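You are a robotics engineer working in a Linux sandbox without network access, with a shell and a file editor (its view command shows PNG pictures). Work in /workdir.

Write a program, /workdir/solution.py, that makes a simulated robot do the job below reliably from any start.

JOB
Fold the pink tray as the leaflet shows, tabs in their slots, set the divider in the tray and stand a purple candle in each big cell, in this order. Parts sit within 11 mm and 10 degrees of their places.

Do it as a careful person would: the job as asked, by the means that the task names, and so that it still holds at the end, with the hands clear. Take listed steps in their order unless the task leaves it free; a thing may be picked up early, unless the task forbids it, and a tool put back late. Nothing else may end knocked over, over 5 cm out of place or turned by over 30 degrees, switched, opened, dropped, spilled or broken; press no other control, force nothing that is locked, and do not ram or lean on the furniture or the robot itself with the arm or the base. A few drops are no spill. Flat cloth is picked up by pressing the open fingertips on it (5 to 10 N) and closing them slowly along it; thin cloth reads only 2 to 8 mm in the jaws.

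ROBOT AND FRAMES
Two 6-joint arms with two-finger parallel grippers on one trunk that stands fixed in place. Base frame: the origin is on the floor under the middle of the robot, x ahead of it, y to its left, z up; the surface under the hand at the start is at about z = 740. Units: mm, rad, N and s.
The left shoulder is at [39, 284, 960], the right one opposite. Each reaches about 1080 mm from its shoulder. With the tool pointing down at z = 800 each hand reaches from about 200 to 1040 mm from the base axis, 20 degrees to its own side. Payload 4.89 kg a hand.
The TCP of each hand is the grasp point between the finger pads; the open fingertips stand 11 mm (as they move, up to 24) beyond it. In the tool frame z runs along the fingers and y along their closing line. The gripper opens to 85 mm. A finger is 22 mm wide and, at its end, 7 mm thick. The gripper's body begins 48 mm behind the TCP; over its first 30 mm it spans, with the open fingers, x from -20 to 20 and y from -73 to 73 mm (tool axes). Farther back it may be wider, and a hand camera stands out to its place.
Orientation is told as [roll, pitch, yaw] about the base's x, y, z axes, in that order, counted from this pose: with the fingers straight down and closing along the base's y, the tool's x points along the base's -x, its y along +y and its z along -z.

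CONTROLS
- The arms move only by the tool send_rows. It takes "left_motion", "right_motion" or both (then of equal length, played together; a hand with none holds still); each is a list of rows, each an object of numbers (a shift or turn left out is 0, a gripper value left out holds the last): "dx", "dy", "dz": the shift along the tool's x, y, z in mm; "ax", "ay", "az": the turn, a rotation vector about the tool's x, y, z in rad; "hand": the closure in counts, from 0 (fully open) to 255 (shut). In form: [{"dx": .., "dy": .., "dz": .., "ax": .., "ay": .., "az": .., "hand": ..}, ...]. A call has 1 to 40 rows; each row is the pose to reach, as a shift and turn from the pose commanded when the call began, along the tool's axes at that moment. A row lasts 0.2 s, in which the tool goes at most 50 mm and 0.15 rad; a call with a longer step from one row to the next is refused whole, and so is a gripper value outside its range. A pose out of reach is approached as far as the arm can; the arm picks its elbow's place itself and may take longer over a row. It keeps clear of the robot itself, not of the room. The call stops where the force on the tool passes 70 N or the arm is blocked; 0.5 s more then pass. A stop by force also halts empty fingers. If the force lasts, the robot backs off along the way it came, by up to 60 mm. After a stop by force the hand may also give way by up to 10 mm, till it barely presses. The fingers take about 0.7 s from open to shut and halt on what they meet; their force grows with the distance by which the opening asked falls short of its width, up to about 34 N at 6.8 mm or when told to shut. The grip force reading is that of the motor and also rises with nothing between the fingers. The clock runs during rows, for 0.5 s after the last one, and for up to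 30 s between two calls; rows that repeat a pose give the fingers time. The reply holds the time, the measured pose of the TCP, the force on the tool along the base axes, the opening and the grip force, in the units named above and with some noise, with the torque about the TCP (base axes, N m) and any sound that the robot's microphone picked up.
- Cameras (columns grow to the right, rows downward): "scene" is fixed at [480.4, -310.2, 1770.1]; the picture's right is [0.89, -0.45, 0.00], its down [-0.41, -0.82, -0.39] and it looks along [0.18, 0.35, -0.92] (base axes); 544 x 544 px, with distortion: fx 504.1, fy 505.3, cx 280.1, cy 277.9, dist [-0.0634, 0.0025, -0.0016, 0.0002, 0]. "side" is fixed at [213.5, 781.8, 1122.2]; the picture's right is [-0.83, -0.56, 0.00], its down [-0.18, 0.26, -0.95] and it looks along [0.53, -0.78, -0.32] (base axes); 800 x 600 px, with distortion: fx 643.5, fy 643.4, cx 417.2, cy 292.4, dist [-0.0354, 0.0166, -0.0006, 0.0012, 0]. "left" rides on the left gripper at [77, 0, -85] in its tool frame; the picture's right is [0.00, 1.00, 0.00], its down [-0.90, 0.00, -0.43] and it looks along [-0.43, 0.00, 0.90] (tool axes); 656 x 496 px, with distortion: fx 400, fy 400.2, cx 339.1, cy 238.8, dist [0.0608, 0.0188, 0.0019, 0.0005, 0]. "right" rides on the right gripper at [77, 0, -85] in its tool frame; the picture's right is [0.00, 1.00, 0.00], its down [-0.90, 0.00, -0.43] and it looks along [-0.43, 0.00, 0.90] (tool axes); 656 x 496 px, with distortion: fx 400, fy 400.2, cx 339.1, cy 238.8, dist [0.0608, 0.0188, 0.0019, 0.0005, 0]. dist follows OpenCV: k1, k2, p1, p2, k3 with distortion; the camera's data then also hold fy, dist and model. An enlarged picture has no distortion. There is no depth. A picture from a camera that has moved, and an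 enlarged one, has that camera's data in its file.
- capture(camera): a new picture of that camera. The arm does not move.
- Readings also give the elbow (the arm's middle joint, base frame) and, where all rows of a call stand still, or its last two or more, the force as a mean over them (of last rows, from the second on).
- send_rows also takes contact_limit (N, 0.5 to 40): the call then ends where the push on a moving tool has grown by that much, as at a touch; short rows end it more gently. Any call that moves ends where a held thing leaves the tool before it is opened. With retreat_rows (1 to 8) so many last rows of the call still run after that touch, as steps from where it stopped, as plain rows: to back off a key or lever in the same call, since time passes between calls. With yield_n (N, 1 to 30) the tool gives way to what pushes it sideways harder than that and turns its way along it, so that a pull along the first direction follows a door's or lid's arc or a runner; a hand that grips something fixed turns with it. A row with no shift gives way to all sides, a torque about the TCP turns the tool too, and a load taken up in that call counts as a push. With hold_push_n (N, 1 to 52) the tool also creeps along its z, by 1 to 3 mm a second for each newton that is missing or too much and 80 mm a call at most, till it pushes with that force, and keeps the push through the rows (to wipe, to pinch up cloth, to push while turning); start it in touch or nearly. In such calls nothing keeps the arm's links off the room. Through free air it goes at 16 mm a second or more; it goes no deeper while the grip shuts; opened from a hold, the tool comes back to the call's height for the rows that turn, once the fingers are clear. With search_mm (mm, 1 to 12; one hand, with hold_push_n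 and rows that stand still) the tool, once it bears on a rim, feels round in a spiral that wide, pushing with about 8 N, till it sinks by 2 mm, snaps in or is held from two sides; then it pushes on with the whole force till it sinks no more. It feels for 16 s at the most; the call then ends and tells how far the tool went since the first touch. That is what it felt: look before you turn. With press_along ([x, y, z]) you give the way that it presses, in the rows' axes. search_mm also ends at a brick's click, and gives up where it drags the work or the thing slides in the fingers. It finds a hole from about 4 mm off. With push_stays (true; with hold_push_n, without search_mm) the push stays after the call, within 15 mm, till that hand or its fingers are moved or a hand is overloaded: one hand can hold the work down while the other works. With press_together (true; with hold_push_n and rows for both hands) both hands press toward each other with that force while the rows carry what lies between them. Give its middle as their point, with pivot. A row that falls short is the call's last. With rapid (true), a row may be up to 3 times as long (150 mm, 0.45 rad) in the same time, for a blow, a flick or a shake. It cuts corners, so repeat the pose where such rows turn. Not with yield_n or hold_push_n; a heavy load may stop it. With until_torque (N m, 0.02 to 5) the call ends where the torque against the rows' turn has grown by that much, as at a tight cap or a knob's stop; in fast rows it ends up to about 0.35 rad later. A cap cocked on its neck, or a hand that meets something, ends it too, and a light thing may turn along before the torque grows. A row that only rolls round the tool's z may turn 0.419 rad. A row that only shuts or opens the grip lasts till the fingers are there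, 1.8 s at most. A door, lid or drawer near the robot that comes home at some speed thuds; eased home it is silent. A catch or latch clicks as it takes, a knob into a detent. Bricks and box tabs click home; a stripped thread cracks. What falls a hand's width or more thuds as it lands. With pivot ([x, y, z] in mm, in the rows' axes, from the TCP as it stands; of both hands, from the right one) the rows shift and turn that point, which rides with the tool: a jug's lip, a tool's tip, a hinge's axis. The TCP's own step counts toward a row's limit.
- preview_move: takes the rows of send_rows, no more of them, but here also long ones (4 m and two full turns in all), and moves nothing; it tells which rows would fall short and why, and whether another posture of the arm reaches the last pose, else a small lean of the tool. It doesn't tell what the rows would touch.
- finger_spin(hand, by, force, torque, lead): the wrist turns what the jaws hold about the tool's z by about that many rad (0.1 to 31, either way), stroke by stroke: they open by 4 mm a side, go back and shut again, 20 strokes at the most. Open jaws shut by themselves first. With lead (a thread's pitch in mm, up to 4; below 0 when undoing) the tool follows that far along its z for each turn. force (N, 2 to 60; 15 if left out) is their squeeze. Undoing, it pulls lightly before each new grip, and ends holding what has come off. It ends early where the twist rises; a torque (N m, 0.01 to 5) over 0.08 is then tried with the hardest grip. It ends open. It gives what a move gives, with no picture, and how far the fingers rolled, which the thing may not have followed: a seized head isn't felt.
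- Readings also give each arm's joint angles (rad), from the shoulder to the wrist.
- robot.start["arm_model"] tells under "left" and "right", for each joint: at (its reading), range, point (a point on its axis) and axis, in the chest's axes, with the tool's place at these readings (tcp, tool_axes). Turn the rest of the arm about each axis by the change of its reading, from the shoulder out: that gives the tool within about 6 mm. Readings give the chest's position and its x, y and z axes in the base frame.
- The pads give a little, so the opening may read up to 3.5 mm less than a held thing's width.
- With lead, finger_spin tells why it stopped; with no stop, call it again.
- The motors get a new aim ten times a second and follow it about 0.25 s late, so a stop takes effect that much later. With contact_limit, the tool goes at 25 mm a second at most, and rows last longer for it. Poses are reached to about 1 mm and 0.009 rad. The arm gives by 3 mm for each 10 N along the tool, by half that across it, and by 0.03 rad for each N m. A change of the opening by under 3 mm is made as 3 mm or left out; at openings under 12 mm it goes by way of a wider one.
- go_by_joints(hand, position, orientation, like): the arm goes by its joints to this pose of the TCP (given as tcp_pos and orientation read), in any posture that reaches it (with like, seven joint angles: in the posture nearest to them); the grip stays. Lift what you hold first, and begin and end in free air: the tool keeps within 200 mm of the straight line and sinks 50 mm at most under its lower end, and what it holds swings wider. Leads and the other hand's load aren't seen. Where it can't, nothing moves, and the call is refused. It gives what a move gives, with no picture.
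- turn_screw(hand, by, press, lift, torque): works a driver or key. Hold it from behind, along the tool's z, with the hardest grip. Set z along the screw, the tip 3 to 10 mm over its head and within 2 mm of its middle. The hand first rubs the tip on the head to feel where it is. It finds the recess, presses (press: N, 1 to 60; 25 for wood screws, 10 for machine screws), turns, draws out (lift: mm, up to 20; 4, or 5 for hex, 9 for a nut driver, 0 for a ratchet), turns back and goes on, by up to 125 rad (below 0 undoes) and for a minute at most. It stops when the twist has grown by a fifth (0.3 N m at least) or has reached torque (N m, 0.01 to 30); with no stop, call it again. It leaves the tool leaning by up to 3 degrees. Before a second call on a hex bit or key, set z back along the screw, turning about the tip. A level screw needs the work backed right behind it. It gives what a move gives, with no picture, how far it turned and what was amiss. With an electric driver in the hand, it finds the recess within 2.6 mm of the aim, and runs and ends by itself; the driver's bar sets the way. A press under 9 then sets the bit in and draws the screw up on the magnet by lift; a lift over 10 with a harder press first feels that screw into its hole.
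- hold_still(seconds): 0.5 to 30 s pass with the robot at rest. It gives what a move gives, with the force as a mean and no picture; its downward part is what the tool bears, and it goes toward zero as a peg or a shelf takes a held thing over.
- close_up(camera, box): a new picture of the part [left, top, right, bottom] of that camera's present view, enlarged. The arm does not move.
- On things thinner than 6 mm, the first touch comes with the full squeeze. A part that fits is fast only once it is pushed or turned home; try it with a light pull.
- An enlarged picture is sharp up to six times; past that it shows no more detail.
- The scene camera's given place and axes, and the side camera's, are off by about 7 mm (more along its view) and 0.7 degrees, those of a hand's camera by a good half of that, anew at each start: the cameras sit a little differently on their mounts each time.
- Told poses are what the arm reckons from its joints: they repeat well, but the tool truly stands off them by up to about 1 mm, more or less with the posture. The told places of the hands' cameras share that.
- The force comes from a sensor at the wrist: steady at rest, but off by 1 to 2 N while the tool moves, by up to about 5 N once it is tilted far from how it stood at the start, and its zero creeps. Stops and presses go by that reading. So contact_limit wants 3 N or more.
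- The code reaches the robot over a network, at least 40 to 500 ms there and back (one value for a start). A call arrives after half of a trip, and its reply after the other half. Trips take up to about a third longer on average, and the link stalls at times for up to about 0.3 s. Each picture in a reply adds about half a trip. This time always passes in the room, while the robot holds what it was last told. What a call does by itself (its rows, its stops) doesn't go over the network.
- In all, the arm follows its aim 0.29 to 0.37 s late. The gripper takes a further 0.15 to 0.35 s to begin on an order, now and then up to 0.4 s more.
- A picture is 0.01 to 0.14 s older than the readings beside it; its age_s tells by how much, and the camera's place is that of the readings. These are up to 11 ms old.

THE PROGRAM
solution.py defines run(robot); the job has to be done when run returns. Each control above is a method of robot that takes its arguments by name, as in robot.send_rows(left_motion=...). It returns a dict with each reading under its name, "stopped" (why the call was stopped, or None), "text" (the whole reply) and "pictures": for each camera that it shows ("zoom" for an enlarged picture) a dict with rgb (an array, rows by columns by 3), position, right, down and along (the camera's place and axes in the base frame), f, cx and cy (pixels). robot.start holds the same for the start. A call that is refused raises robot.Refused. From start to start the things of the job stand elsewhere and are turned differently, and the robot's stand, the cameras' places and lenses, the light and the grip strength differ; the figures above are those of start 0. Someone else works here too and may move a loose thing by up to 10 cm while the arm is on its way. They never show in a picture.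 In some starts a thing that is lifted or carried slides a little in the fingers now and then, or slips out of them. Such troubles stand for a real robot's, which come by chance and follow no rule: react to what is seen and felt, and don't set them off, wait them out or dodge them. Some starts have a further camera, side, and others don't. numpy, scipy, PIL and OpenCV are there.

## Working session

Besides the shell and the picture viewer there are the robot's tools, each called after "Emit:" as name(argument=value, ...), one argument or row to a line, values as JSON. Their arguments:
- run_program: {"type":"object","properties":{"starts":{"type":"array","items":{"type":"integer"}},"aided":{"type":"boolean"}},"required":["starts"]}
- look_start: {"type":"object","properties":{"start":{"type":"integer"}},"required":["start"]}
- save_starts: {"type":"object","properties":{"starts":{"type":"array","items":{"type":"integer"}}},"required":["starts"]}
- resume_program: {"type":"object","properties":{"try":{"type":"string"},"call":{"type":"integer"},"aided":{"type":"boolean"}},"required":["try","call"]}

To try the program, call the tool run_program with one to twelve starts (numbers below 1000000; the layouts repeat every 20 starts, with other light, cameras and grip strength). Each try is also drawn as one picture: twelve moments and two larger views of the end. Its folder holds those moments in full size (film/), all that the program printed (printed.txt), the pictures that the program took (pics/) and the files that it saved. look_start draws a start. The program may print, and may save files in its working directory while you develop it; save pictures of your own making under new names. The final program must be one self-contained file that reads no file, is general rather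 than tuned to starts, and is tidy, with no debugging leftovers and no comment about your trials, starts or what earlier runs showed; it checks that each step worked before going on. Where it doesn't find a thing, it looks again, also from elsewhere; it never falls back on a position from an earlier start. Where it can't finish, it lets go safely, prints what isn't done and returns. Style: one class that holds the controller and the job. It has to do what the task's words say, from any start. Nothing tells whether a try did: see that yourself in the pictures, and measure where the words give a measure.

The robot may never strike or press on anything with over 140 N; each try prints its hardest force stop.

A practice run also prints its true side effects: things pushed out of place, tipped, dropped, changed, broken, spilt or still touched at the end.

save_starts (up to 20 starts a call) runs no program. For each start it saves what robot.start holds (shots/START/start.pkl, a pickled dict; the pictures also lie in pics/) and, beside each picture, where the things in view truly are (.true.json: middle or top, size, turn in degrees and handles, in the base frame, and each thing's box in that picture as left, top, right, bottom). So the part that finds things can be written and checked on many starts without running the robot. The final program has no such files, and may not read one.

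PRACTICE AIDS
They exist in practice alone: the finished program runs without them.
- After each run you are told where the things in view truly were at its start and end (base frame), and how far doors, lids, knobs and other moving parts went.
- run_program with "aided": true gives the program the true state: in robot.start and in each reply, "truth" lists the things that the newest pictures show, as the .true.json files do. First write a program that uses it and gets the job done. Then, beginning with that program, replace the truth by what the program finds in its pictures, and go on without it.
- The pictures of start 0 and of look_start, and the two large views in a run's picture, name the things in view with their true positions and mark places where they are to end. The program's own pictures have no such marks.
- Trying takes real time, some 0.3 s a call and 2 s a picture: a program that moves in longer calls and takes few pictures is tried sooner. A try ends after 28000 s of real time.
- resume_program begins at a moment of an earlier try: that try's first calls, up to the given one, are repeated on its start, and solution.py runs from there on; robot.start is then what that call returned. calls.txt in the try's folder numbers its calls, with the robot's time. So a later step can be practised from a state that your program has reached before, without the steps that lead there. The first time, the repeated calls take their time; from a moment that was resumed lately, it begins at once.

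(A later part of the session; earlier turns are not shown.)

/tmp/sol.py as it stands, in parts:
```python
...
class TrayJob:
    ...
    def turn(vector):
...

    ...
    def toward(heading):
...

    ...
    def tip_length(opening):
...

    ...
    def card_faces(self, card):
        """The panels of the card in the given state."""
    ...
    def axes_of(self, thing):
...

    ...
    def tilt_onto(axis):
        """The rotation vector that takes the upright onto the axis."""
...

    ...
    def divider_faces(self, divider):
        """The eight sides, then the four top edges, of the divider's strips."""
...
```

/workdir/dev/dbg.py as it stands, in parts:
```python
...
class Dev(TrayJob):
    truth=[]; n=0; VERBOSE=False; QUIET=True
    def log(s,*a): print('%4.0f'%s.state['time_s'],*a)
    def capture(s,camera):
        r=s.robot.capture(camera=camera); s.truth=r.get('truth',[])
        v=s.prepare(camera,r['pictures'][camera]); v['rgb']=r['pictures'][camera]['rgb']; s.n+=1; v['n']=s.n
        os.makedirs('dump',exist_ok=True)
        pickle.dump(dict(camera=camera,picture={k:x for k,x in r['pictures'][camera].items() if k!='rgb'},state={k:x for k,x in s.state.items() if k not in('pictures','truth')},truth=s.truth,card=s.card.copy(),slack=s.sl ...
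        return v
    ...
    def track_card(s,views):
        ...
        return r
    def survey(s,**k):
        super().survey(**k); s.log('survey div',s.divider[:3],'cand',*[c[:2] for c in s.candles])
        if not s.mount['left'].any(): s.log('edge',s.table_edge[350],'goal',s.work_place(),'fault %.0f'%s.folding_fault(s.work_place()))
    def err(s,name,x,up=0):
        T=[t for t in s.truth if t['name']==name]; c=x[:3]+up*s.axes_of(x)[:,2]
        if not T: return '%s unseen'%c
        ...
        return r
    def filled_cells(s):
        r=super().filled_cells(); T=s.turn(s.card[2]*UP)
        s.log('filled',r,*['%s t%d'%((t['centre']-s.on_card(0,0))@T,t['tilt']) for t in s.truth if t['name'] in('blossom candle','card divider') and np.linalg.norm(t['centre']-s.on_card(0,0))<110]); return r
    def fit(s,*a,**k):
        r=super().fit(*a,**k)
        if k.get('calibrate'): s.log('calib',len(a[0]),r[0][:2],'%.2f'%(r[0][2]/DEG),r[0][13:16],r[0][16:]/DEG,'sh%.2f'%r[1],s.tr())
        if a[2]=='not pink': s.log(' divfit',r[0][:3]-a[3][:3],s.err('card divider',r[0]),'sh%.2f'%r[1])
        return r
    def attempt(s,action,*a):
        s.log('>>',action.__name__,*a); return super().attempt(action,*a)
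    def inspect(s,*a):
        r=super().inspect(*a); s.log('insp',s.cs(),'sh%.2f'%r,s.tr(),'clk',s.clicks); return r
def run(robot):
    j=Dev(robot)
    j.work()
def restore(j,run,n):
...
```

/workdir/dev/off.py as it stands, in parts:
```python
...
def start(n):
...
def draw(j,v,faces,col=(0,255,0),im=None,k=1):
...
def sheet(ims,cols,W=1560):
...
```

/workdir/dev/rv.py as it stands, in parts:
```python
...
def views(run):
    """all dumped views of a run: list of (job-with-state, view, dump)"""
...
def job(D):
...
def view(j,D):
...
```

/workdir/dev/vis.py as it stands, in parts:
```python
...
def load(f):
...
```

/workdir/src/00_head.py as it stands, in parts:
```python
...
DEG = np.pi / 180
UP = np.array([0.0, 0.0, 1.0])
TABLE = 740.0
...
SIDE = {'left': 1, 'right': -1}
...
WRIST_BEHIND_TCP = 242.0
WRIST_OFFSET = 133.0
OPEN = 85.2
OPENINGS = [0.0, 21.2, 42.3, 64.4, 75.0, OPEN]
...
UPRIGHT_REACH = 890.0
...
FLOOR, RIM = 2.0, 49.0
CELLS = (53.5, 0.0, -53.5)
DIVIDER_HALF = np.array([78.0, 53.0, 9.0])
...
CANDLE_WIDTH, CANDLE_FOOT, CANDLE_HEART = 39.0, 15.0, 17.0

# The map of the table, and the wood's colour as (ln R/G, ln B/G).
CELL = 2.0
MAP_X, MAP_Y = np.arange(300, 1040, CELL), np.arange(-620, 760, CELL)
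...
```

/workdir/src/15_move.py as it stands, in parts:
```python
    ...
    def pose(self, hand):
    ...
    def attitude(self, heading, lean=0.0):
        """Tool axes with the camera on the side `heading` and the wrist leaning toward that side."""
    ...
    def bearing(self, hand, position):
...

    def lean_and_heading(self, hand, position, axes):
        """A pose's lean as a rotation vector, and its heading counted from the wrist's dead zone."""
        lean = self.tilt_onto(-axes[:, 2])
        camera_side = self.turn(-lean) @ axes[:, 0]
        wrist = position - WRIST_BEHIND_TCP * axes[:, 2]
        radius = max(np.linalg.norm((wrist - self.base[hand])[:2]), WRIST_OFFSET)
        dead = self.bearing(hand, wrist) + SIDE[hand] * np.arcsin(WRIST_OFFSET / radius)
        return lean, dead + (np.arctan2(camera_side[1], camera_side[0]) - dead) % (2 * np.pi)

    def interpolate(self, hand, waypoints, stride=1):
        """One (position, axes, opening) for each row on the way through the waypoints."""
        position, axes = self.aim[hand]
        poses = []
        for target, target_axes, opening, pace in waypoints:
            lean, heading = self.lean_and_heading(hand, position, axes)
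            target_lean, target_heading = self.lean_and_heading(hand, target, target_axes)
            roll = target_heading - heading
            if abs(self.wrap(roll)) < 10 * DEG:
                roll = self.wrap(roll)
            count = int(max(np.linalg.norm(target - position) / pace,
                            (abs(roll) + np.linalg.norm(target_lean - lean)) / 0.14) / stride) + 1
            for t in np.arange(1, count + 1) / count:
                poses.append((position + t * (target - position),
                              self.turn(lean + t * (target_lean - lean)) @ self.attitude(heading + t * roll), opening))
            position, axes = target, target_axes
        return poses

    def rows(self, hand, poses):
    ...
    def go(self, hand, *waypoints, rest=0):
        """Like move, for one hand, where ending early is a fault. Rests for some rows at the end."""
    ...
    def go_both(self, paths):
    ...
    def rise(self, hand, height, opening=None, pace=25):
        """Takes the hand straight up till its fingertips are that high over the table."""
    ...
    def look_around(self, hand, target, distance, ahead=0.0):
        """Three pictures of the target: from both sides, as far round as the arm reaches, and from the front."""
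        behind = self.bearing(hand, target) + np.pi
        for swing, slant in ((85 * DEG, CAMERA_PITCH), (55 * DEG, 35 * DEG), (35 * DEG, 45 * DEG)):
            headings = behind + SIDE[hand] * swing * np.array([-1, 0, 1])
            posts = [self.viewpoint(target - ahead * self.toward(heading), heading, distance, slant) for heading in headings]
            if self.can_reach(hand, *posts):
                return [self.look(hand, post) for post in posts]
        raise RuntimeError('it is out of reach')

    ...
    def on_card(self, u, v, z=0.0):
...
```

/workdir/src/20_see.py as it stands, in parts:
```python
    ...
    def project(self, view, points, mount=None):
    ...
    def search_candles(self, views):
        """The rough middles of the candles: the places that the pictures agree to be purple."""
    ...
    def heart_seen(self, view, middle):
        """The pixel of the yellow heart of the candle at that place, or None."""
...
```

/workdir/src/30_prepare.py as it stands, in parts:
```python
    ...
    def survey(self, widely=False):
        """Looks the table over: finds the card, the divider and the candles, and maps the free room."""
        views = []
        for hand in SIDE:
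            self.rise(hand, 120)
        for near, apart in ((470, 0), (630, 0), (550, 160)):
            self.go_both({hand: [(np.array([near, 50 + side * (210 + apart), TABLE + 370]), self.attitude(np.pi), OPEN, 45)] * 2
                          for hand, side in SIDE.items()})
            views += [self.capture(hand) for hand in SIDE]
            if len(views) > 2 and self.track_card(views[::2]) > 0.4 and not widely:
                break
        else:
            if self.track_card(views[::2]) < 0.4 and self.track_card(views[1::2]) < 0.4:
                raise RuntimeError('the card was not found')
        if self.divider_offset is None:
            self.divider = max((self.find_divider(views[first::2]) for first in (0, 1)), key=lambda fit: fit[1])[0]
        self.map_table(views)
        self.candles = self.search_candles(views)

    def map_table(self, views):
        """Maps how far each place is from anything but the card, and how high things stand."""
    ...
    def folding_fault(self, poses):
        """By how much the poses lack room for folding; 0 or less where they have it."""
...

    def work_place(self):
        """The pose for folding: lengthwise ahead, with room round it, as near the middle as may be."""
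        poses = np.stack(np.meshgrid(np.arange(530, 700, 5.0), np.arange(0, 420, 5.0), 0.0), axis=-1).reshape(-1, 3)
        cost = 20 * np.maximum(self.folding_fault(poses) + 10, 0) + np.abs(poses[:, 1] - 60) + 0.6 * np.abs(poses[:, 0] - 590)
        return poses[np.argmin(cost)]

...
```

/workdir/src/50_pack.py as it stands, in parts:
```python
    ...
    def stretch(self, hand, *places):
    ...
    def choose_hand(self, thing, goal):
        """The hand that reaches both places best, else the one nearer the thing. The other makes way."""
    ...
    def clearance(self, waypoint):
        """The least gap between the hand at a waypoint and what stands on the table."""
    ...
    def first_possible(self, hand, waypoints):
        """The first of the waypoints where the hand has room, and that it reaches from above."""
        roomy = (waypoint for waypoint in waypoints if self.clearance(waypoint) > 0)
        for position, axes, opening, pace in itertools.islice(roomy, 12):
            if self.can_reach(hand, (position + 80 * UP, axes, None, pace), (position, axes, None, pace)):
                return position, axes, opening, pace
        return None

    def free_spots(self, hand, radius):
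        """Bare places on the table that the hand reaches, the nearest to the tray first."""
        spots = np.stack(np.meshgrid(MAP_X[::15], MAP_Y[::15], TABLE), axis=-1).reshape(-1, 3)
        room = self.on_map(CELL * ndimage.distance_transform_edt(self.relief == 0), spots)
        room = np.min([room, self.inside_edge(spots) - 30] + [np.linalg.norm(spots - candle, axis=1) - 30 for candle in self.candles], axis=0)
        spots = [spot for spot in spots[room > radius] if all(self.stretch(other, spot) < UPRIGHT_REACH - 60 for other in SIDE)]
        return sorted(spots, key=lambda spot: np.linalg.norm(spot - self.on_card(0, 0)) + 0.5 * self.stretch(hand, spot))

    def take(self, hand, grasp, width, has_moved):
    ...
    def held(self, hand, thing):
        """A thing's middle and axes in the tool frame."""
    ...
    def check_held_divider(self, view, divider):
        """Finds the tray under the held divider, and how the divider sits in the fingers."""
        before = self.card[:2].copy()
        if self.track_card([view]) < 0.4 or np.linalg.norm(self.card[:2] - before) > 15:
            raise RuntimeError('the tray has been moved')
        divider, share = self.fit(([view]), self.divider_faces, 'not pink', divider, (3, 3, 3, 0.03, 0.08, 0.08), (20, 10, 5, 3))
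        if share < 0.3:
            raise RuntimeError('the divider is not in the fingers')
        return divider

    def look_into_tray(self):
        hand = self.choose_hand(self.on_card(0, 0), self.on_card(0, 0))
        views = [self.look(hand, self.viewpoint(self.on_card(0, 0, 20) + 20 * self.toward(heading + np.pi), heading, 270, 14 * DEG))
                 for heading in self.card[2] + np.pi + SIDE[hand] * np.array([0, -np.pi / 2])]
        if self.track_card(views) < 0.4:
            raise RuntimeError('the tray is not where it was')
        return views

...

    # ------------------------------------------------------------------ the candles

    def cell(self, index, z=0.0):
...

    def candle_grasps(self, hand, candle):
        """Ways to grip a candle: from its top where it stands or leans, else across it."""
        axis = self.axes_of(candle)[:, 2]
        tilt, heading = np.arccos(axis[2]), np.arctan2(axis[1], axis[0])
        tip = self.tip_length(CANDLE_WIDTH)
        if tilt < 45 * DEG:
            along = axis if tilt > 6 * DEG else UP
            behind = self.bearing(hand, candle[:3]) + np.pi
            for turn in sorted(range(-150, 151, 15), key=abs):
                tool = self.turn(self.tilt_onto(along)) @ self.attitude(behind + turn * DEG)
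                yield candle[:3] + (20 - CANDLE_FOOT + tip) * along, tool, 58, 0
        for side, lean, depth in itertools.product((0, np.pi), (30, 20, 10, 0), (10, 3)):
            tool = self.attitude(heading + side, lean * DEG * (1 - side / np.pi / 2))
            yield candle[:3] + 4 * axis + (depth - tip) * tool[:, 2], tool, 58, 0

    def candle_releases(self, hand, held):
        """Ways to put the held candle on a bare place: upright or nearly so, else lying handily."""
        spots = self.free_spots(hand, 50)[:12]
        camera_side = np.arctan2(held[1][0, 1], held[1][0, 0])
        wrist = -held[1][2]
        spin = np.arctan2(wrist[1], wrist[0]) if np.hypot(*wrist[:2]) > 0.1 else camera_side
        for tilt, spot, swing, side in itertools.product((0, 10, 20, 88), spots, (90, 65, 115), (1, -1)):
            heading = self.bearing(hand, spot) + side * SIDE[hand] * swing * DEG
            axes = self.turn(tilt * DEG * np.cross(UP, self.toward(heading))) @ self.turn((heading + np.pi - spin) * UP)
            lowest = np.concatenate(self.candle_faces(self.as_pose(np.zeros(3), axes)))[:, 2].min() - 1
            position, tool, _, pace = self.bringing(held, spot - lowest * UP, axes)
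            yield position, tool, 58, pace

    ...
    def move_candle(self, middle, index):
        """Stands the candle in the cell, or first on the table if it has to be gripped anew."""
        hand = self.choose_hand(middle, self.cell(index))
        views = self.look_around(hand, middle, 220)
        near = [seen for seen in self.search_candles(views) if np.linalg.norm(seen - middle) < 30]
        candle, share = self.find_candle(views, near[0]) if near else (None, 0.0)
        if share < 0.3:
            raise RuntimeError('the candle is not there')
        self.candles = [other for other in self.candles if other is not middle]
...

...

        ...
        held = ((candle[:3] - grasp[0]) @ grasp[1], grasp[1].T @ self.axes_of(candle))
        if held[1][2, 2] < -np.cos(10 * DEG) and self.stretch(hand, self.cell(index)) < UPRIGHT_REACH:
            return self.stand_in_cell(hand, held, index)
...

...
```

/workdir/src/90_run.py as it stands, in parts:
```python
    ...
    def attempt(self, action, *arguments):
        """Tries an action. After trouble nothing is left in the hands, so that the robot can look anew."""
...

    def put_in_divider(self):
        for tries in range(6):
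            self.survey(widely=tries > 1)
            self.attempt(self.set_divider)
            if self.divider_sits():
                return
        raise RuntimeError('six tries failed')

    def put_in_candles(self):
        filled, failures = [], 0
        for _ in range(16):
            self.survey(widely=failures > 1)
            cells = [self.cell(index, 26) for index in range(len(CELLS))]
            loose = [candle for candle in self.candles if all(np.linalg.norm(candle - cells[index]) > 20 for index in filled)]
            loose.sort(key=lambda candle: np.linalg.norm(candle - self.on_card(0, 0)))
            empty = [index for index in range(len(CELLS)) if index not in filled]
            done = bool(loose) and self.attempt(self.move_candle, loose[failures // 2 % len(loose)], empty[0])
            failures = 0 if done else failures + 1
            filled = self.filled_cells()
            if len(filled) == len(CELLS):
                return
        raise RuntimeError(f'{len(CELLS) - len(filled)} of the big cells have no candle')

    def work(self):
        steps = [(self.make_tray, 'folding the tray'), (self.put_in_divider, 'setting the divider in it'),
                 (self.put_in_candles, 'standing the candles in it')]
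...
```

Emit:
run_program(
  starts=[4,0],
  aided=true,
)

```text
start 4: the program ran to its end; ended at 379 s after 221 calls; force stops 0; side effects: none; picture: runs/030_start4/film.png
truly, at the start (base frame, mm): pink tray middle [633.0, 324.0, 741.0], turned 41.0 degrees; card divider middle [579.0, -103.0, 762.0], turned -40.0 degrees; blossom candle middle [708.0, 13.0, 773.0], turned -38.0 degrees; blossom candle middle [808.0, 4.0, 759.0], turned -80.0 degrees; blossom candle middle [738.0, -148.0, 759.0], turned -175.0 degrees; pink tray back wall middle [581.0, 384.0, 741.0], turned to -0.0 degrees (shut 90.0, open 0.0); pink tray right back ear middle [663.0, 453.0, 741.0], turned to -0.0 degrees (shut 90.0, open 0.0); pink tray right outer wall middle [716.0, 396.0, 741.0], turned to 0.0 degrees (shut 90.0, open 0.0); pink tray left back ear middle [501.0, 312.0, 741.0], turned to 0.0 degrees (shut 90.0, open 0.0); pink tray right wall top middle [735.0, 413.0, 741.0], turned to -0.0 degrees (shut 90.0, open 0.0); pink tray front wall middle [685.0, 264.0, 741.0], turned to -0.0 degrees (shut 90.0, open 0.0); pink tray left outer wall middle [550.0, 252.0, 741.0], turned to 0.0 degrees (shut 90.0, open 0.0); pink tray right inner wall middle [754.0, 429.0, 741.0], turned to -0.0 degrees (shut 90.0, open 0.0); pink tray right front ear middle [765.0, 336.0, 741.0], turned to -0.0 degrees (shut 90.0, open 0.0); pink tray left wall top middle [531.0, 235.0, 741.0], turned to -0.0 degrees (shut 90.0, open 0.0); pink tray left front ear middle [603.0, 195.0, 741.0], turned to -0.0 degrees (shut 90.0, open 0.0)
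truly, at the end (base frame, mm): pink tray middle [585.0, 236.0, 741.0], turned 0.0 degrees; card divider middle [584.0, 234.0, 751.0], turned 0.0 degrees; blossom candle middle [638.0, 233.0, 762.0], turned -6.0 degrees; blossom candle middle [540.0, -170.0, 760.0], turned -62.0 degrees; blossom candle middle [737.0, -148.0, 759.0], turned -175.0 degrees; pink tray left back ear middle [477.0, 314.0, 741.0], turned to 0.0 degrees (shut 90.0, open 0.0); pink tray back wall middle [585.0, 315.0, 741.0], turned to 0.1 degrees (shut 90.0, open 0.0)
truly, parts that move: pink tray back wall turns from 90 (shut) to 0 (open) degrees: -0 at the start, -0 to 0.1 on the way, 0.1 at the end; pink tray right back ear turns from 90 (shut) to 0 (open) degrees: -0 at the start, -0 to 0.1 on the way, 0.1 at the end; pink tray right outer wall turns from 90 (shut) to 0 (open) degrees: 0 at the start, 0 to 0.1 on the way, 0.1 at the end; pink tray left back ear turns from 90 (shut) to 0 (open) degrees: 0 at the start, 0 to 0 on the way, 0 at the end; pink tray right wall top turns from 90 (shut) to 0 (open) degrees: -0 at the start, -0 to 0.4 on the way, 0.4 at the end; pink tray front wall turns from 90 (shut) to 0 (open) degrees: -0 at the start, -0 to 0.1 on the way, 0.1 at the end; pink tray left outer wall turns from 90 (shut) to 0 (open) degrees: 0 at the start, 0 to 0.1 on the way, 0.1 at the end; pink tray right inner wall turns from 90 (shut) to 0 (open) degrees: -0 at the start, -0 to -0 on the way, -0 at the end
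  13.  795.1] wrist [-0. -0.  1.] cam [-0.8  0.5  0. ] clear 21
 177  recheck [0.6 0.1 0. ] [708.0, 13.0, 773.0] err[ 0.5  0.1 -0.4] tilt 2/0 h-15 sh0.77 w57.4
 189  recheck [-0.2  0.8 -1.7] [637.0, 232.0, 835.0] err[ 0.3  1.2 -2.7] tilt 2/0 h6 sh0.73 w39.7
 195  lower left -2.7 [ 0.5 -0.1  0.6]
 206 filled [0] [-0.2 -1.8 11. ] t0 [53.8 -2.6 22. ] t0
 212 survey div [ 579.3 -102.7  759.8] cand [634. 232.] [796.   0.] [ 732. -146.]
 212 >> move_candle [796.   0. 766.] 1
 226 candle [808.0, 4.0, 759.0] err[-1.   0.7 -0. ] tilt 90/88 h10 sh0.73
 226  pose left [802.8   4.  771.1] wrist [-0.3 -0.   1. ] cam [-1.  -0.2 -0.3] clear 8
 231  recheck [0.5 0.6 0. ] [808.0, 4.0, 759.0] err[-0.5  1.4 -0. ] tilt 90/88 h10 sh0.70 w58.0
 240  recheck [ 3.2  1.4 -2.1] [809.0, 5.0, 846.0] err[ 1.2  0.9 -1.7] tilt 86/85 h7 sh0.64 w39.1
 240  pose left [ 538.8 -172.   774.1] wrist [-0.2 -0.1  1. ] cam [-0.7 -0.7 -0.2] clear 11
 248  lower left -2.8 [0.9 0.3 1.5]
 260 filled [0] [-0.1 -1.9 11. ] t0 [53.9 -2.8 22. ] t0
 266 survey div [ 579.3 -102.7  759.8] cand [634. 232.] [ 732. -146.] [ 542. -172.]
 266 >> move_candle [ 732. -146.  766.] 1
 280 candle [738.0, -148.0, 759.0] err[-0.7 -0.3 -0. ] tilt 86/88 h-84 sh0.75
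 280  pose right [ 737.9 -153.6  769.7] wrist [ 0.1 -0.5  0.9] cam [ 0.1 -0.9 -0.5] clear 6
 288  recheck [0.2 1.2 0. ] [738.0, -148.0, 759.0] err[-0.5  0.8 -0. ] tilt 86/88 h-84 sh0.70 w57.4
 296  recheck [ 0.1  1.8 -0.8] [737.0, -147.0, 845.0] err[ 0.5  0.4 -0.9] tilt 87/88 h-83 sh0.64 w38.8
move candle: there is no place to stand the candle up
 296 >> put_aside right
 304  lower right 1.0 [ 0.  -0.3  2. ]
 320 filled [0] [-0.2 -1.9 11. ] t0 [53.8 -2.7 22. ] t0
 326 survey div [ 579.3 -102.7  759.8] cand [634. 232.] [ 732. -146.] [ 542. -170.]
 326 >> move_candle [ 542. -170.  766.] 1
 341 candle [545.0, -168.0, 759.0] err[-0.7 -0.   0.7] tilt 89/88 h42 sh0.69
 341  pose left [ 548.2 -164.5  770.5] wrist [0.4 0.3 0.9] cam [ 0.6  0.6 -0.5] clear 7
 349  recheck [ 0.5 -0.5  0. ] [545.0, -168.0, 759.0] err[-0.2 -0.5  0.7] tilt 89/88 h42 sh0.68 w57.4
 358  recheck [-1.2 -2.1 -1.2] [545.0, -168.0, 845.0] err[-1.9 -2.1 -1.1] tilt 87/88 h43 sh0.71 w38.8
 358  pose left [ 530.6 -176.7  767.6] wrist [-0.7 -0.5  0.5] cam [0.4 0.3 0.8] clear 6
 366  lower left -2.8 [1.8 1.5 4. ]
 372 STOP ['right'] a pose was out of reach
put in candles: a pose was out of reach
 372 >> park left 234.1244149957015
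 378 >> park right 234.1244149957015
Not done: standing the candles in it.

start 0: the program ran to its end; ended at 906 s after 637 calls; force stops 0; side effects: none; picture: runs/030_start0/film.png
truly, at the start (base frame, mm): pink tray middle [688.0, 191.0, 741.0], turned -152.0 degrees; card divider middle [616.0, -213.0, 762.0], turned 67.0 degrees; blossom candle middle [796.0, -60.0, 773.0], turned -64.0 degrees; blossom candle middle [826.0, -200.0, 766.0], turned -106.0 degrees; blossom candle middle [749.0, -224.0, 773.0], turned 178.0 degrees; pink tray front wall middle [651.0, 261.0, 741.0], turned to -0.0 degrees (shut 90.0, open 0.0); pink tray right outer wall middle [591.0, 140.0, 741.0], turned to 0.0 degrees (shut 90.0, open 0.0); pink tray right front ear middle [556.0, 209.0, 741.0], turned to -0.0 degrees (shut 90.0, open 0.0); pink tray back wall middle [725.0, 121.0, 741.0], turned to -0.0 degrees (shut 90.0, open 0.0); pink tray right wall top middle [569.0, 127.0, 741.0], turned to -0.0 degrees (shut 90.0, open 0.0); pink tray right back ear middle [630.0, 72.0, 741.0], turned to -0.0 degrees (shut 90.0, open 0.0); pink tray right inner wall middle [546.0, 116.0, 741.0], turned to -0.0 degrees (shut 90.0, open 0.0); pink tray left outer wall middle [785.0, 242.0, 741.0], turned to 0.0 degrees (shut 90.0, open 0.0); pink tray left front ear middle [746.0, 310.0, 741.0], turned to -0.0 degrees (shut 90.0, open 0.0); candle board middle [697.0, -131.0, 746.0], turned -89.0 degrees; pink tray left wall top middle [807.0, 255.0, 741.0], turned to -0.0 degrees (shut 90.0, open 0.0)
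truly, at the end (base frame, mm): pink tray middle [597.0, 116.0, 741.0], turned -180.0 degrees; card divider middle [598.0, 116.0, 751.0], turned 180.0 degrees; blossom candle middle [653.0, 118.0, 762.0], turned -91.0 degrees; blossom candle middle [826.0, -200.0, 766.0], turned -106.0 degrees; blossom candle middle [598.0, 117.0, 762.0], turned 162.0 degrees; pink tray right front ear middle [489.0, 193.0, 741.0], turned to 0.1 degrees (shut 90.0, open 0.0); candle board middle [697.0, -131.0, 746.0], turned -89.0 degrees; pink tray front wall middle [597.0, 195.0, 741.0], turned to 0.2 degrees (shut 90.0, open 0.0); pink tray right back ear middle [490.0, 37.0, 741.0], turned to 0.1 degrees (shut 90.0, open 0.0)
truly, parts that move: pink tray front wall turns from 90 (shut) to 0 (open) degrees: -0 at the start, -0 to 0.2 on the way, 0.2 at the end; pink tray right outer wall turns from 90 (shut) to 0 (open) degrees: 0 at the start, 0 to 0.1 on the way, 0.1 at the end; pink tray right front ear turns from 90 (shut) to 0 (open) degrees: -0 at the start, -0 to 0.1 on the way, 0.1 at the end; pink tray back wall turns from 90 (shut) to 0 (open) degrees: -0 at the start, -0 to 0.1 on the way, 0.1 at the end; pink tray right wall top turns from 90 (shut) to 0 (open) degrees: -0 at the start, -0 to -0 on the way, 0 at the end; pink tray right back ear turns from 90 (shut) to 0 (open) degrees: -0 at the start, -0 to 0.1 on the way, 0.1 at the end; pink tray right inner wall turns from 90 (shut) to 0 (open) degrees: -0 at the start, -0 to -0 on the way, -0 at the end; pink tray left outer wall turns from 90 (shut) to 0 (open) degrees: 0 at the start, 0 to 0.1 on the way, 0.1 at the end
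 >> move_candle [ 814. -198.  766.] 2
 623 candle [826.0, -200.0, 766.0] err[-0.1 -0.3  0.3] tilt 28/29 h1 sh0.62
move candle: the candle cannot be gripped
 641 filled [0, 1] [ 1.3  0.1 11. ] t0 [56.3  2.1 22. ] t0 [ 1.3  1.1 22. ] t0
 651 card lll [598.1 116.9] -0.2  sh0.70 @597,116,741/-180
 651 card lll [598.1 116.9] -0.2  sh0.70 @597,116,741/-180
 651 survey div [ 617.2 -213.2  760.3] cand [650. 118.] [596. 118.] [ 814. -196.]
 651 >> move_candle [ 814. -196.  766.] 2
 668 candle [826.0, -200.0, 766.0] err[-0.1 -0.1  0.4] tilt 28/29 h0 sh0.68
move candle: the candle cannot be gripped
 685 filled [0, 1] [ 1.5  0.1 11. ] t0 [56.5  2.1 22. ] t0 [ 1.5  1.1 22. ] t0
 692 card ll [598.6 117. ] -0.2  sh0.70 @597,116,741/-180
 696 survey div [ 617.2 -213.2  760.3] cand [650. 118.] [596. 118.] [ 816. -196.]
 696 >> move_candle [ 816. -196.  766.] 2
 711 candle [826.0, -200.0, 766.0] err[ 0.  -0.1  0.4] tilt 29/29 h1 sh0.70
move candle: the candle cannot be gripped
 728 filled [0, 1] [ 1.3  0.2 11. ] t0 [56.3  2.2 22. ] t0 [ 1.3  1.2 22. ] t0
 739 survey div [ 617.2 -213.2  760.3] cand [650. 118.] [596. 118.] [ 814. -196.]
 739 >> move_candle [ 814. -196.  766.] 2
 754 candle [826.0, -200.0, 766.0] err[-0.1  0.1  0.2] tilt 28/29 h1 sh0.70
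move candle: the candle cannot be gripped
 772 filled [0, 1] [ 1.6  0.1 11. ] t0 [56.6  2.1 22. ] t0 [ 1.6  1.1 22. ] t0
 782 survey div [ 617.2 -213.2  760.3] cand [650. 118.] [596. 118.] [ 814. -198.]
 782 >> move_candle [ 814. -198.  766.] 2
 796 candle [826.0, -200.0, 766.0] err[-0.2 -0.4  0.5] tilt 28/29 h1 sh0.65
move candle: the candle cannot be gripped
 814 filled [0, 1] [ 1.1  0.2 11. ] t0 [56.1  2.2 22. ] t0 [ 1.1  1.2 22. ] t0
 824 survey div [ 617.2 -213.2  760.3] cand [650. 118.] [596. 118.] [ 816. -198.]
 824 >> move_candle [ 816. -198.  766.] 2
 839 candle [826.0, -200.0, 766.0] err[-0.  -0.2  0.4] tilt 29/29 h1 sh0.72
move candle: the candle cannot be gripped
 857 filled [0, 1] [ 1.4  0.2 11. ] t0 [56.4  2.2 22. ] t0 [ 1.4  1.2 22. ] t0
 868 survey div [ 617.2 -213.2  760.3] cand [650. 118.] [596. 118.] [ 822. -196.]
 868 >> move_candle [ 822. -196.  766.] 2
 883 candle [826.0, -200.0, 766.0] err[ 0.1 -0.2  0.2] tilt 29/29 h0 sh0.71
move candle: the candle cannot be gripped
 901 filled [0, 1] [ 1.5  0.3 11. ] t0 [56.5  2.3 22. ] t0 [ 1.5  1.3 22. ] t0
put in candles: 1 of the big cells have no candle
 901 >> park left 115.65955285243932
 905 >> park right 115.65955285243932
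Not done: standing the candles in it.
```

```bash
cd /workdir; head -32 runs/030_start4/printed.txt | cut -c1-170; sed -n 8,32p runs/030_start0/printed.txt | cut -c1-170; python - <<'E'
import pickle,numpy as np
np.set_printoptions(precision=2,suppress=True,linewidth=170)
st=pickle.load(open('shots/0/start.pkl','rb'))
for h in ('right',):
    m=st['arm_model'][h]
    for k in m: print(k,np.array(m[k]).tolist())
print(st['arm_model']['left']['range'])
E
```

```text
   0 >> make_tray
   4 survey div [575.  -97.1 768.5] cand [710.  24.] [802.  10.] [ 734. -136.]
   4 edge 436.0 goal [590. 235.   0.] fault -12
  30 card l [599.5 240. ] 0.6  sh0.60 @593,240,741/1
  44 card l [591.9 235.1] 0.2  sh0.66 @585,236,741/0
  62 calib 4 [584.3 235.7] -0.17 [1.  0.1 7.1] [ 0.6 -0.4 -0.3] sh0.83 @585,236,741/0
  82 calib 4 [585.1 234.8] 0.03 [-5.3 -0.1  8.1] [ 0.1 -0.2  0.1] sh0.86 @585,236,741/0
  82 >> put_in_divider
  88 survey div [ 579.5 -103.8  757.9] cand [710.  14.] [804.   2.] [ 734. -146.]
  88 >> set_divider
 107 divider [579.0, -103.0, 762.0] err[ 0.3  0.3 -2.2] tilt 1/0 dyaw 0.2 sh0.50
 107  pose left [559.6 -85.6 781. ] wrist [0. 0. 1.] cam [ 0.6  0.8 -0. ] clear 16
 128 card l [585.3 235.2] -0.1  sh0.32 @585,236,741/0
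set divider: the tray has been moved
 128 >> put_aside left
 138  lower left -1.0 [0.2 0.  0.6]
 152  divfit [-0.4 -2.1 -3.6] [584.0, 234.0, 751.0] err[-0.4 -0.3 -3.6] tilt 1/0 dyaw -0.1 sh0.75
 152 >> put_in_candles
 158 survey div [ 579.3 -102.7  759.8] cand [710.  14.] [796.   0.] [ 732. -146.]
 158 >> move_candle [710.  14. 766.] 0
 172 candle [708.0, 13.0, 773.0] err[-0.  -0.  -0.4] tilt 2/0 h-15 sh0.73
 172  pose left [707.8  13.  795.1] wrist [-0. -0.  1.] cam [-0.8  0.5  0. ] clear 21
 177  recheck [0.6 0.1 0. ] [708.0, 13.0, 773.0] err[ 0.5  0.1 -0.4] tilt 2/0 h-15 sh0.77 w57.4
 189  recheck [-0.2  0.8 -1.7] [637.0, 232.0, 835.0] err[ 0.3  1.2 -2.7] tilt 2/0 h6 sh0.73 w39.7
 195  lower left -2.7 [ 0.5 -0.1  0.6]
 206 filled [0] [-0.2 -1.8 11. ] t0 [53.8 -2.6 22. ] t0
 212 survey div [ 579.3 -102.7  759.8] cand [634. 232.] [796.   0.] [ 732. -146.]
 212 >> move_candle [796.   0. 766.] 1
 226 candle [808.0, 4.0, 759.0] err[-1.   0.7 -0. ] tilt 90/88 h10 sh0.73
 226  pose left [802.8   4.  771.1] wrist [-0.3 -0.   1. ] cam [-1.  -0.2 -0.3] clear 8
 231  recheck [0.5 0.6 0. ] [808.0, 4.0, 759.0] err[-0.5  1.4 -0. ] tilt 90/88 h10 sh0.70 w58.0
 240  recheck [ 3.2  1.4 -2.1] [809.0, 5.0, 846.0] err[ 1.2  0.9 -1.7] tilt 86/85 h7 sh0.64 w39.1
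  69 calib 4 [596.9 115.9] -0.01 [ 4.5  1.6 11.8] [ 0.6 -0.4  0.4] sh0.82 @597,116,741/-180
  92 calib 4 [597.2 116.1] 0.59 [-4.8  1.5 -3.7] [ 0.2  0.6 -0. ] sh0.85 @597,116,741/-180
  92 >> put_in_divider
  99 survey div [ 619.2 -212.8  750.8] cand [ 754. -222.] [ 820. -196.] [798. -56.]
  99 >> set_divider
 119 divider [616.0, -213.0, 762.0] err[ 1.2 -0.2 -1.7] tilt 1/0 dyaw 0.3 sh0.40
 119  pose right [ 607.5 -237.3  781.6] wrist [0. 0. 1.] cam [-0.9  0.4  0. ] clear 16
 141 card r [597.4 116.4] 0.8  sh0.40 @597,116,741/-180
set divider: the tray has been moved
 141 >> put_aside right
 151  lower right -0.9 [-0.4  0.2  1.2]
 168  divfit [ 2.6 -0.2 -4.1] [598.0, 116.0, 751.0] err[ 1.3 -0.5 -4.1] tilt 0/0 dyaw -0.3 sh0.70
 168 >> put_in_candles
 176 survey div [ 617.2 -213.2  760.3] cand [ 754. -222.] [ 820. -196.] [800. -56.]
 176 >> move_candle [800. -56. 766.] 0
 192 candle [796.0, -60.0, 773.0] err[ 0.9  0.2 -0.3] tilt 3/0 h20 sh0.64
 192  pose right [796.7 -59.9 795.2] wrist [-0. -0.  1.] cam [-0.9 -0.4  0. ] clear 21
 199  recheck [ 0.4 -0.7  0. ] [796.0, -60.0, 773.0] err[ 1.3 -0.6 -0.3] tilt 3/0 h20 sh0.82 w58.0
 212  recheck [-1.6 -1.2 -2. ] [651.0, 117.0, 833.0] err[ 0.5 -1.9 -1. ] tilt 1/0 h-132 sh0.73 w39.6
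 219  lower right -1.3 [0.3 0.2 1.5]
 235 filled [0] [ 1.3  0.2 11. ] t0 [56.4  2.1 22. ] t0
 242 survey div [ 617.2 -213.2  760.3] cand [650. 118.] [ 754. -222.] [ 820. -196.]
 242 >> move_candle [ 754. -222.  766.] 1
 258 candle [749.0, -224.0, 773.0] err[ 0.7 -0.3  0.1] tilt 2/0 h-16 sh0.61
 258  pose right [ 749.5 -224.3  795.6] wrist [-0. -0.  1.] cam [-1.  -0.3  0. ] clear 21
at [-0.18448, 0.19932, 0.0, 1.77901, 1.9792, 1.5701, -0.18204]
range [[-2.96706, 2.96706], [-1.65806, 1.95477], [0.0, 0.0], [0.03491, 2.86234], [-1.15192, 4.76475], [-2.96706, 2.96706], [-3.05433, 3.05433]]
point [[60.0, -420.0, 0.0], [85.3, -284.3, 0.0], [85.3, -284.3, 0.0], [144.0, -428.6, 416.6], [497.8, -494.6, 261.3], [521.1, -369.7, 261.3], [619.5, -388.0, 161.4]]
axis [[0.0, 0.0, 1.0], [0.1835, 0.983, 0.0], [0.0, 0.0, 0.0], [0.1835, 0.983, 0.0], [-0.1835, -0.983, 0.0], [-0.983, 0.1835, -0.0009], [0.0011, 0.0006, -1.0]]
slides [False, False, False, False, False, False, False]
tcp [619.7, -388.0, 19.3]
tool_axes [[-1.0, 0.0024, -0.0011], [0.0024, 1.0, 0.0006], [0.0011, 0.0006, -1.0]]
[[-2.96706, 2.96706], [-1.65806, 1.95477], [0.0, 0.0], [0.03491, 2.86234], [-1.15192, 4.76475], [-2.96706, 2.96706], [-3.05433, 3.05433]]
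```

```bash
cd /workdir; cat > /tmp/a.py <<'E'
import sys; sys.path.insert(0,'/workdir/dev')
from rv import *
V=views('030_start0'); print([(k,D['camera'][0],round(D['state']['time_s'])) for k,D in enumerate(V[:30])])
ims=[]
for k in (12,14,24):
    D=V[k]; j=job(V[k+4]); v=view(j,D)
    ims.append(draw(j,v,j.card_faces(j.card)))
    c=v['card']; im=np.dstack([np.nan_to_num(c)*255]*3); im[np.isnan(c)]=[255,0,0]; ims.append(im)
sheet(ims[::2]+ims[1::2],3)
E
python /tmp/a.py
```

```text
[(0, 'l', 2), (1, 'r', 2), (2, 'l', 6), (3, 'r', 6), (4, 'l', 15), (5, 'l', 34), (6, 'l', 49), (7, 'l', 56), (8, 'l', 60), (9, 'l', 64), (10, 'l', 69), (11, 'r', 78), (12, 'r', 82), (13, 'r', 86), (14, 'r', 92), (15, 'l', 96), (16, 'r', 96), (17, 'l', 99), (18, 'r', 99), (19, 'r', 111), (20, 'r', 115), (21, 'r', 119), (22, 'r', 125), (23, 'r', 141), (24, 'l', 164), (25, 'l', 168), (26, 'l', 173), (27, 'r', 173), (28, 'l', 176), (29, 'r', 176)]
```

View /tmp/sheet.png

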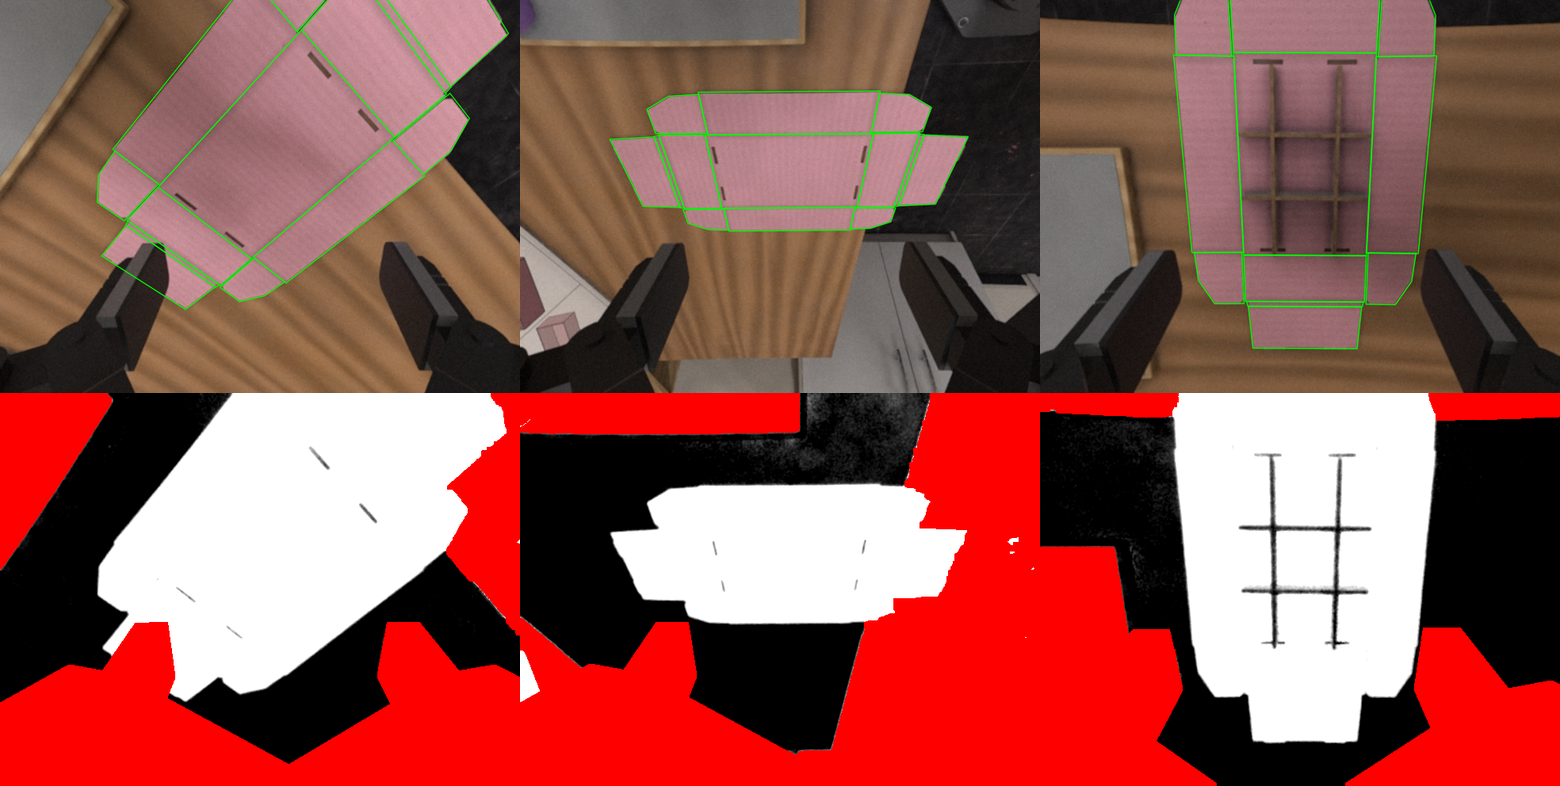

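```bash
cd /workdir; python - <<'E'
def sub(f,a,b):
    s=open(f).read(); assert a in s,(f,a); open(f,'w').write(s.replace(a,b,1))
def between(f,a,b,new):
    s=open(f).read(); i=s.index(a); k=s.index(b,i) if b else len(s); open(f,'w').write(s[:i]+new+s[k:])
sub('src/00_head.py',"WRIST_OFFSET = 133.0\n","WRIST_OFFSET, WRIST_LINK, ARM_LENGTH = 133.0, 100.0, 817.0\n")
m='src/15_move.py'
between(m,"    def lean_and_heading","    def interpolate",'''    def arm_heading(self, hand, wrist):
        """Where the arm's plane points with the wrist at that place. The camera cannot turn to that side."""
        radius = max(np.linalg.norm((wrist - self.base[hand])[:2]), WRIST_OFFSET)
        return self.bearing(hand, wrist) + SIDE[hand] * np.arcsin(WRIST_OFFSET / radius)

    def lean_and_heading(self, hand, position, axes):
        """A pose's lean as a rotation vector, and its heading counted on from the arm's."""
        lean = self.tilt_onto(-axes[:, 2])
        camera_side = self.turn(-lean) @ axes[:, 0]
        dead = self.arm_heading(hand, position - WRIST_BEHIND_TCP * axes[:, 2])
        return lean, dead + (np.arctan2(camera_side[1], camera_side[0]) - dead) % (2 * np.pi)

    def in_reach(self, hand, position, axes):
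        """Whether the arm's length and the wrist's turn allow the pose."""
        wrist = position - WRIST_BEHIND_TCP * axes[:, 2]
        across = self.toward(self.arm_heading(hand, wrist) + np.pi / 2)
        link = np.cross(axes[:, 2], across)
        link /= np.linalg.norm(link)
        arm = wrist - WRIST_LINK * link - self.base[hand]
        return np.linalg.norm(arm - across * (arm @ across)) < ARM_LENGTH - 10 and axes[:, 0] @ link < np.cos(12 * DEG)

''')
p='src/30_prepare.py'
sub(p,'''        for hand in SIDE:
            self.rise(hand, 120)
        for near, apart in ((470, 0), (630, 0), (550, 160)):
            self.go_both({hand: [(np.array([near, 50 + side * (210 + apart), TABLE + 370]), self.attitude(np.pi), OPEN, 45)] * 2
                          for hand, side in SIDE.items()})
''','''
        def post(hand, near, apart):
            return np.array([near, 50 + SIDE[hand] * apart, TABLE + 370]), self.attitude(np.pi), OPEN, 45

        for hand in SIDE:
            self.rise(hand, 120)
        inner = min(SIDE, key=lambda hand: SIDE[hand] * (self.aim[hand][0][1] - 50))
        self.go(inner, post(inner, 470, 210))
        for near, apart in ((470, 210), (630, 210), (550, 370)):
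            self.go_both({hand: [post(hand, near, apart)] * 2 for hand in SIDE})
''')
sub(p,"        self.candles = self.search_candles(views)\n","        self.candles = self.search_candles(views)\n        return views\n")
k='src/50_pack.py'
between(k,"        roomy = (waypoint","            if self.can_reach",'''        roomy = (waypoint for waypoint in waypoints if self.in_reach(hand, *waypoint[:2]) and self.clearance(waypoint) > 0)
        for position, axes, opening, pace in itertools.islice(roomy, 30):
''')
sub(k,"""        spots = [spot for spot in spots[room > radius] if all(self.stretch(other, spot) < UPRIGHT_REACH - 60 for other in SIDE)]
        return sorted(spots, key=lambda spot: np.linalg.norm(spot - self.on_card(0, 0)) + 0.5 * self.stretch(hand, spot))
""","""        tray = self.on_card(0, 0)
        filler = min(SIDE, key=lambda hand: self.stretch(hand, tray))
        spots = [spot for spot in spots[room > radius] if self.stretch(hand, spot) < UPRIGHT_REACH - 60]
        return sorted(spots, key=lambda spot: np.linalg.norm(spot - tray) + 0.5 * self.stretch(hand, spot)
                      + 10 * max(self.stretch(filler, spot) - UPRIGHT_REACH + 60, 0))
""")
sub(k,"""        divider, share = self.fit(([view]), self.divider_faces, 'not pink', divider, (3, 3, 3, 0.03, 0.08, 0.08), (20, 10, 5, 3))
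""","""        divider, share = self.fit_tops([view], divider, (20, 10, 5, 3))
""")
between(k,"    def look_into_tray","    # ------------------------------------------------------------------ the candles",'''    def fit_tops(self, views, guess, reaches):
        """Fits the top edges of the divider's strips, seen against the tray."""
        return self.fit(views, lambda divider: self.divider_faces(divider)[8:], 'not pink', guess, (3, 3, 4, 0.03, 0.08, 0.08), reaches)

    def check_divider(self):
        """Looks whether the divider lies on the tray's floor, and notes how far it is off the middle."""
        hand = self.choose_hand(self.on_card(0, 0), self.on_card(0, 0))
        views = self.look_around(hand, self.on_card(0, 0, 20), 260, ahead=25)
        if self.track_card(views) < 0.4:
            raise RuntimeError('the tray is not where it was')
        seat = np.r_[self.on_card(0, 0, FLOOR + DIVIDER_HALF[2]), self.card[2], 0, 0]
        divider, share = self.fit_tops(views, seat, (8, 5, 3, 3))
        if share < 0.3 or np.linalg.norm(divider[:3] - seat[:3]) > 6 or np.linalg.norm(divider[3:] - seat[3:]) > 5 * DEG:
            raise RuntimeError('the divider does not lie in the tray')
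        self.divider_offset = (divider[:3] - seat[:3]) @ self.turn(self.card[2] * UP)

''')
between(k,"    def candle_grasps","    def candle_releases",'''    def candle_grasps(self, hand, candle):
        """Ways to grip a candle, the best first: from its top, across it so as to stand it up, or just to turn it."""
        axis = self.axes_of(candle)[:, 2]
        axis = UP if axis[2] > np.cos(6 * DEG) else axis
        heading, behind = np.arctan2(axis[1], axis[0]), self.bearing(hand, candle[:3]) + np.pi
        from_top = [self.turn(self.tilt_onto(axis)) @ self.attitude(behind + swing * DEG)
                    for swing in sorted(range(-165, 166, 15), key=abs) if axis[2] > np.cos(45 * DEG)]
        across = [self.attitude(heading + (side < 0) * np.pi, side * lean * DEG) for side in (1, -1) for lean in (30, 20, 10, 0, -10)]
        for tool in from_top + sorted(across, key=lambda tool: tool[:, 2] @ axis + (tool[:, 0] @ axis < -0.6)):
            on_top = -tool[:, 2] @ axis > np.cos(NEARLY_ALONG)
            for depth in (-1.5,) if on_top else (10, 3):
                yield candle[:3] + 4 * axis + (depth - self.tip_length(CANDLE_WIDTH)) * tool[:, 2], tool, 58, 0

''')
sub('src/00_head.py',"\n# The map of","# The tool may be this far off a candle's axis and still stand it in its cell.\nNEARLY_ALONG = 12 * DEG\n\n# The map of")
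sub(k,"held[1][2, 2] < -np.cos(10 * DEG)","-held[1][2, 2] > np.cos(NEARLY_ALONG)")
sub(k,"spots = self.free_spots(hand, 50)[:12]","spots = self.free_spots(hand, 50)[:40:2]")
sub(k,"(90, 65, 115), (1, -1))","(90, 65, 115), (-1, 1))")
between(k,"    def filled_cells",None,'''    def is_filled(self, views, index):
        """Whether a candle is seen to stand in the cell: its heart is over the middle, at the right height."""
        place = self.cell(index, FLOOR + CANDLE_FOOT + CANDLE_HEART)
        seen = [(view, self.heart_seen(view, place)) for view in views]
        seen = [(view, pixel) for view, pixel in seen if pixel is not None]
        if len(seen) < 2:
            return False
        heart = least_squares(lambda point: np.concatenate([self.project(view, point) - pixel for view, pixel in seen]),
                              place, loss='soft_l1').x
        return np.linalg.norm((heart - place)[:2]) < 10 and abs(heart[2] - place[2]) < 7
''')
between('src/90_run.py',"    def put_in_divider","    def work",'''    def put_in_divider(self):
        for tries in range(6):
            if self.attempt(self.survey, tries > 1):
                self.attempt(self.set_divider)
                if self.attempt(self.check_divider):
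                    return
        raise RuntimeError('six tries failed')

    def put_in_candles(self):
        failures = 0
        for _ in range(16):
            views = self.survey(widely=failures > 0)
            empty = [index for index in range(len(CELLS)) if not self.is_filled(views, index)]
            if not empty:
                return
            if failures > 5:
                break
            filled = [self.cell(index, 26) for index in range(len(CELLS)) if index not in empty]
            loose = [candle for candle in self.candles if all(np.linalg.norm(candle - cell) > 22 for cell in filled)]
            loose.sort(key=lambda candle: np.linalg.norm(candle - self.on_card(0, 0)))
            done = loose and self.attempt(self.move_candle, loose[failures // 2 % len(loose)], empty[0])
            failures = 0 if done else failures + 1
        raise RuntimeError(f'{len(empty)} of the big cells have no candle')

''')
d='dev/dbg.py'
between(d,"    def log(s","    def capture",'''    LIMIT=1e9
    def log(s,*a):
        with open('log.txt','a') as f: print('%4.0f'%s.state['time_s'],*a,file=f)
        if s.state['time_s']>s.LIMIT: print('LIMIT'); os._exit(0)
''')
sub(d,"def survey(s,**k):\n        super().survey(**k); s.log(","def survey(s,*a,**k):\n        r=super().survey(*a,**k); s.log(")
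sub(d,"s.folding_fault(s.work_place()))\n","s.folding_fault(s.work_place()))\n        return r\n")
between(d,"    def filled_cells","    def fit(s",'''    def is_filled(s,views,i):
        r=super().is_filled(views,i); T=s.turn(s.card[2]*UP)
        if r: s.log('filled',i,*['%s t%d'%((t['centre']-s.cell(i))@T,t['tilt']) for t in s.truth if t['name']=='blossom candle' and np.linalg.norm(t['centre']-s.cell(i,22))<25])
        return r
    def can_reach(s,hand,*w):
        poses=s.interpolate(hand,[(p,a,None,40) for p,a,_,_ in w],stride=5)
        t=s.robot.preview_move(**{hand+'_motion':s.rows(hand,poses)})['text']
        if 'fall short' in t: s.log(' no reach',hand,w[-1][0],-w[-1][1][:,2],len(poses),t[:130])
        return 'fall short' not in t
''')
sub(d,"s.log('>>',action.__name__,*a); return super().attempt(action,*a)","""s.log('>>',action.__name__,*a)
        def act(*a):
            try: action(*a)
            except (RuntimeError,s.robot.Refused) as e: s.log('!!',action.__name__,str(e)[:150]); raise
        act.__name__=action.__name__
        return super().attempt(action if action==s.put_aside else act,*a)""")
E
cat > /tmp/x.py <<'E'
def run(robot):
    j=Dev(robot); restore(j,28,6); j.card[3:]=90*DEG; j.QUIET=False; j.LIMIT=720
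    j.make_tray=lambda:None; j.work()
E
dev/mk.sh dev/dbg.py /tmp/x.py; python - <<'E'
import sys; sys.path.insert(0,'/workdir/dev')
from rv import *
V=views('030_start0')
for ks in ([24,25],[23]):
    j=job(V[ks[0]]); vs=[view(j,V[k]) for k in ks]; T=[t for t in V[ks[0]]['truth'] if t['name']=='card divider'][0]
    d,sh=j.fit_tops(vs,np.r_[np.add(T['centre'],[1,1,1]),T['yaw']*DEG,0,0],(8,5,3,3)); print(d[:3]-T['centre'],d[3:]/DEG,sh)
j=job(V[-1]); j.divider_offset=np.zeros(3); vs=[view(j,D) for D in V[-11:-7]]; print([D['camera'] for D in V[-11:]], [j.is_filled(vs,i) for i in range(3)])
E
```

```text
[ 1.2 -0.2 -5.3] [179.6   1.6   0.4] 0.7946428571428571
[ 2.   3.5 -5.1] [180.    1.3   0. ] 0.6410256410256411
['left', 'right', 'left', 'right', 'left', 'right', 'right', 'right', 'right', 'left', 'left'] [np.True_, np.True_, False]
```

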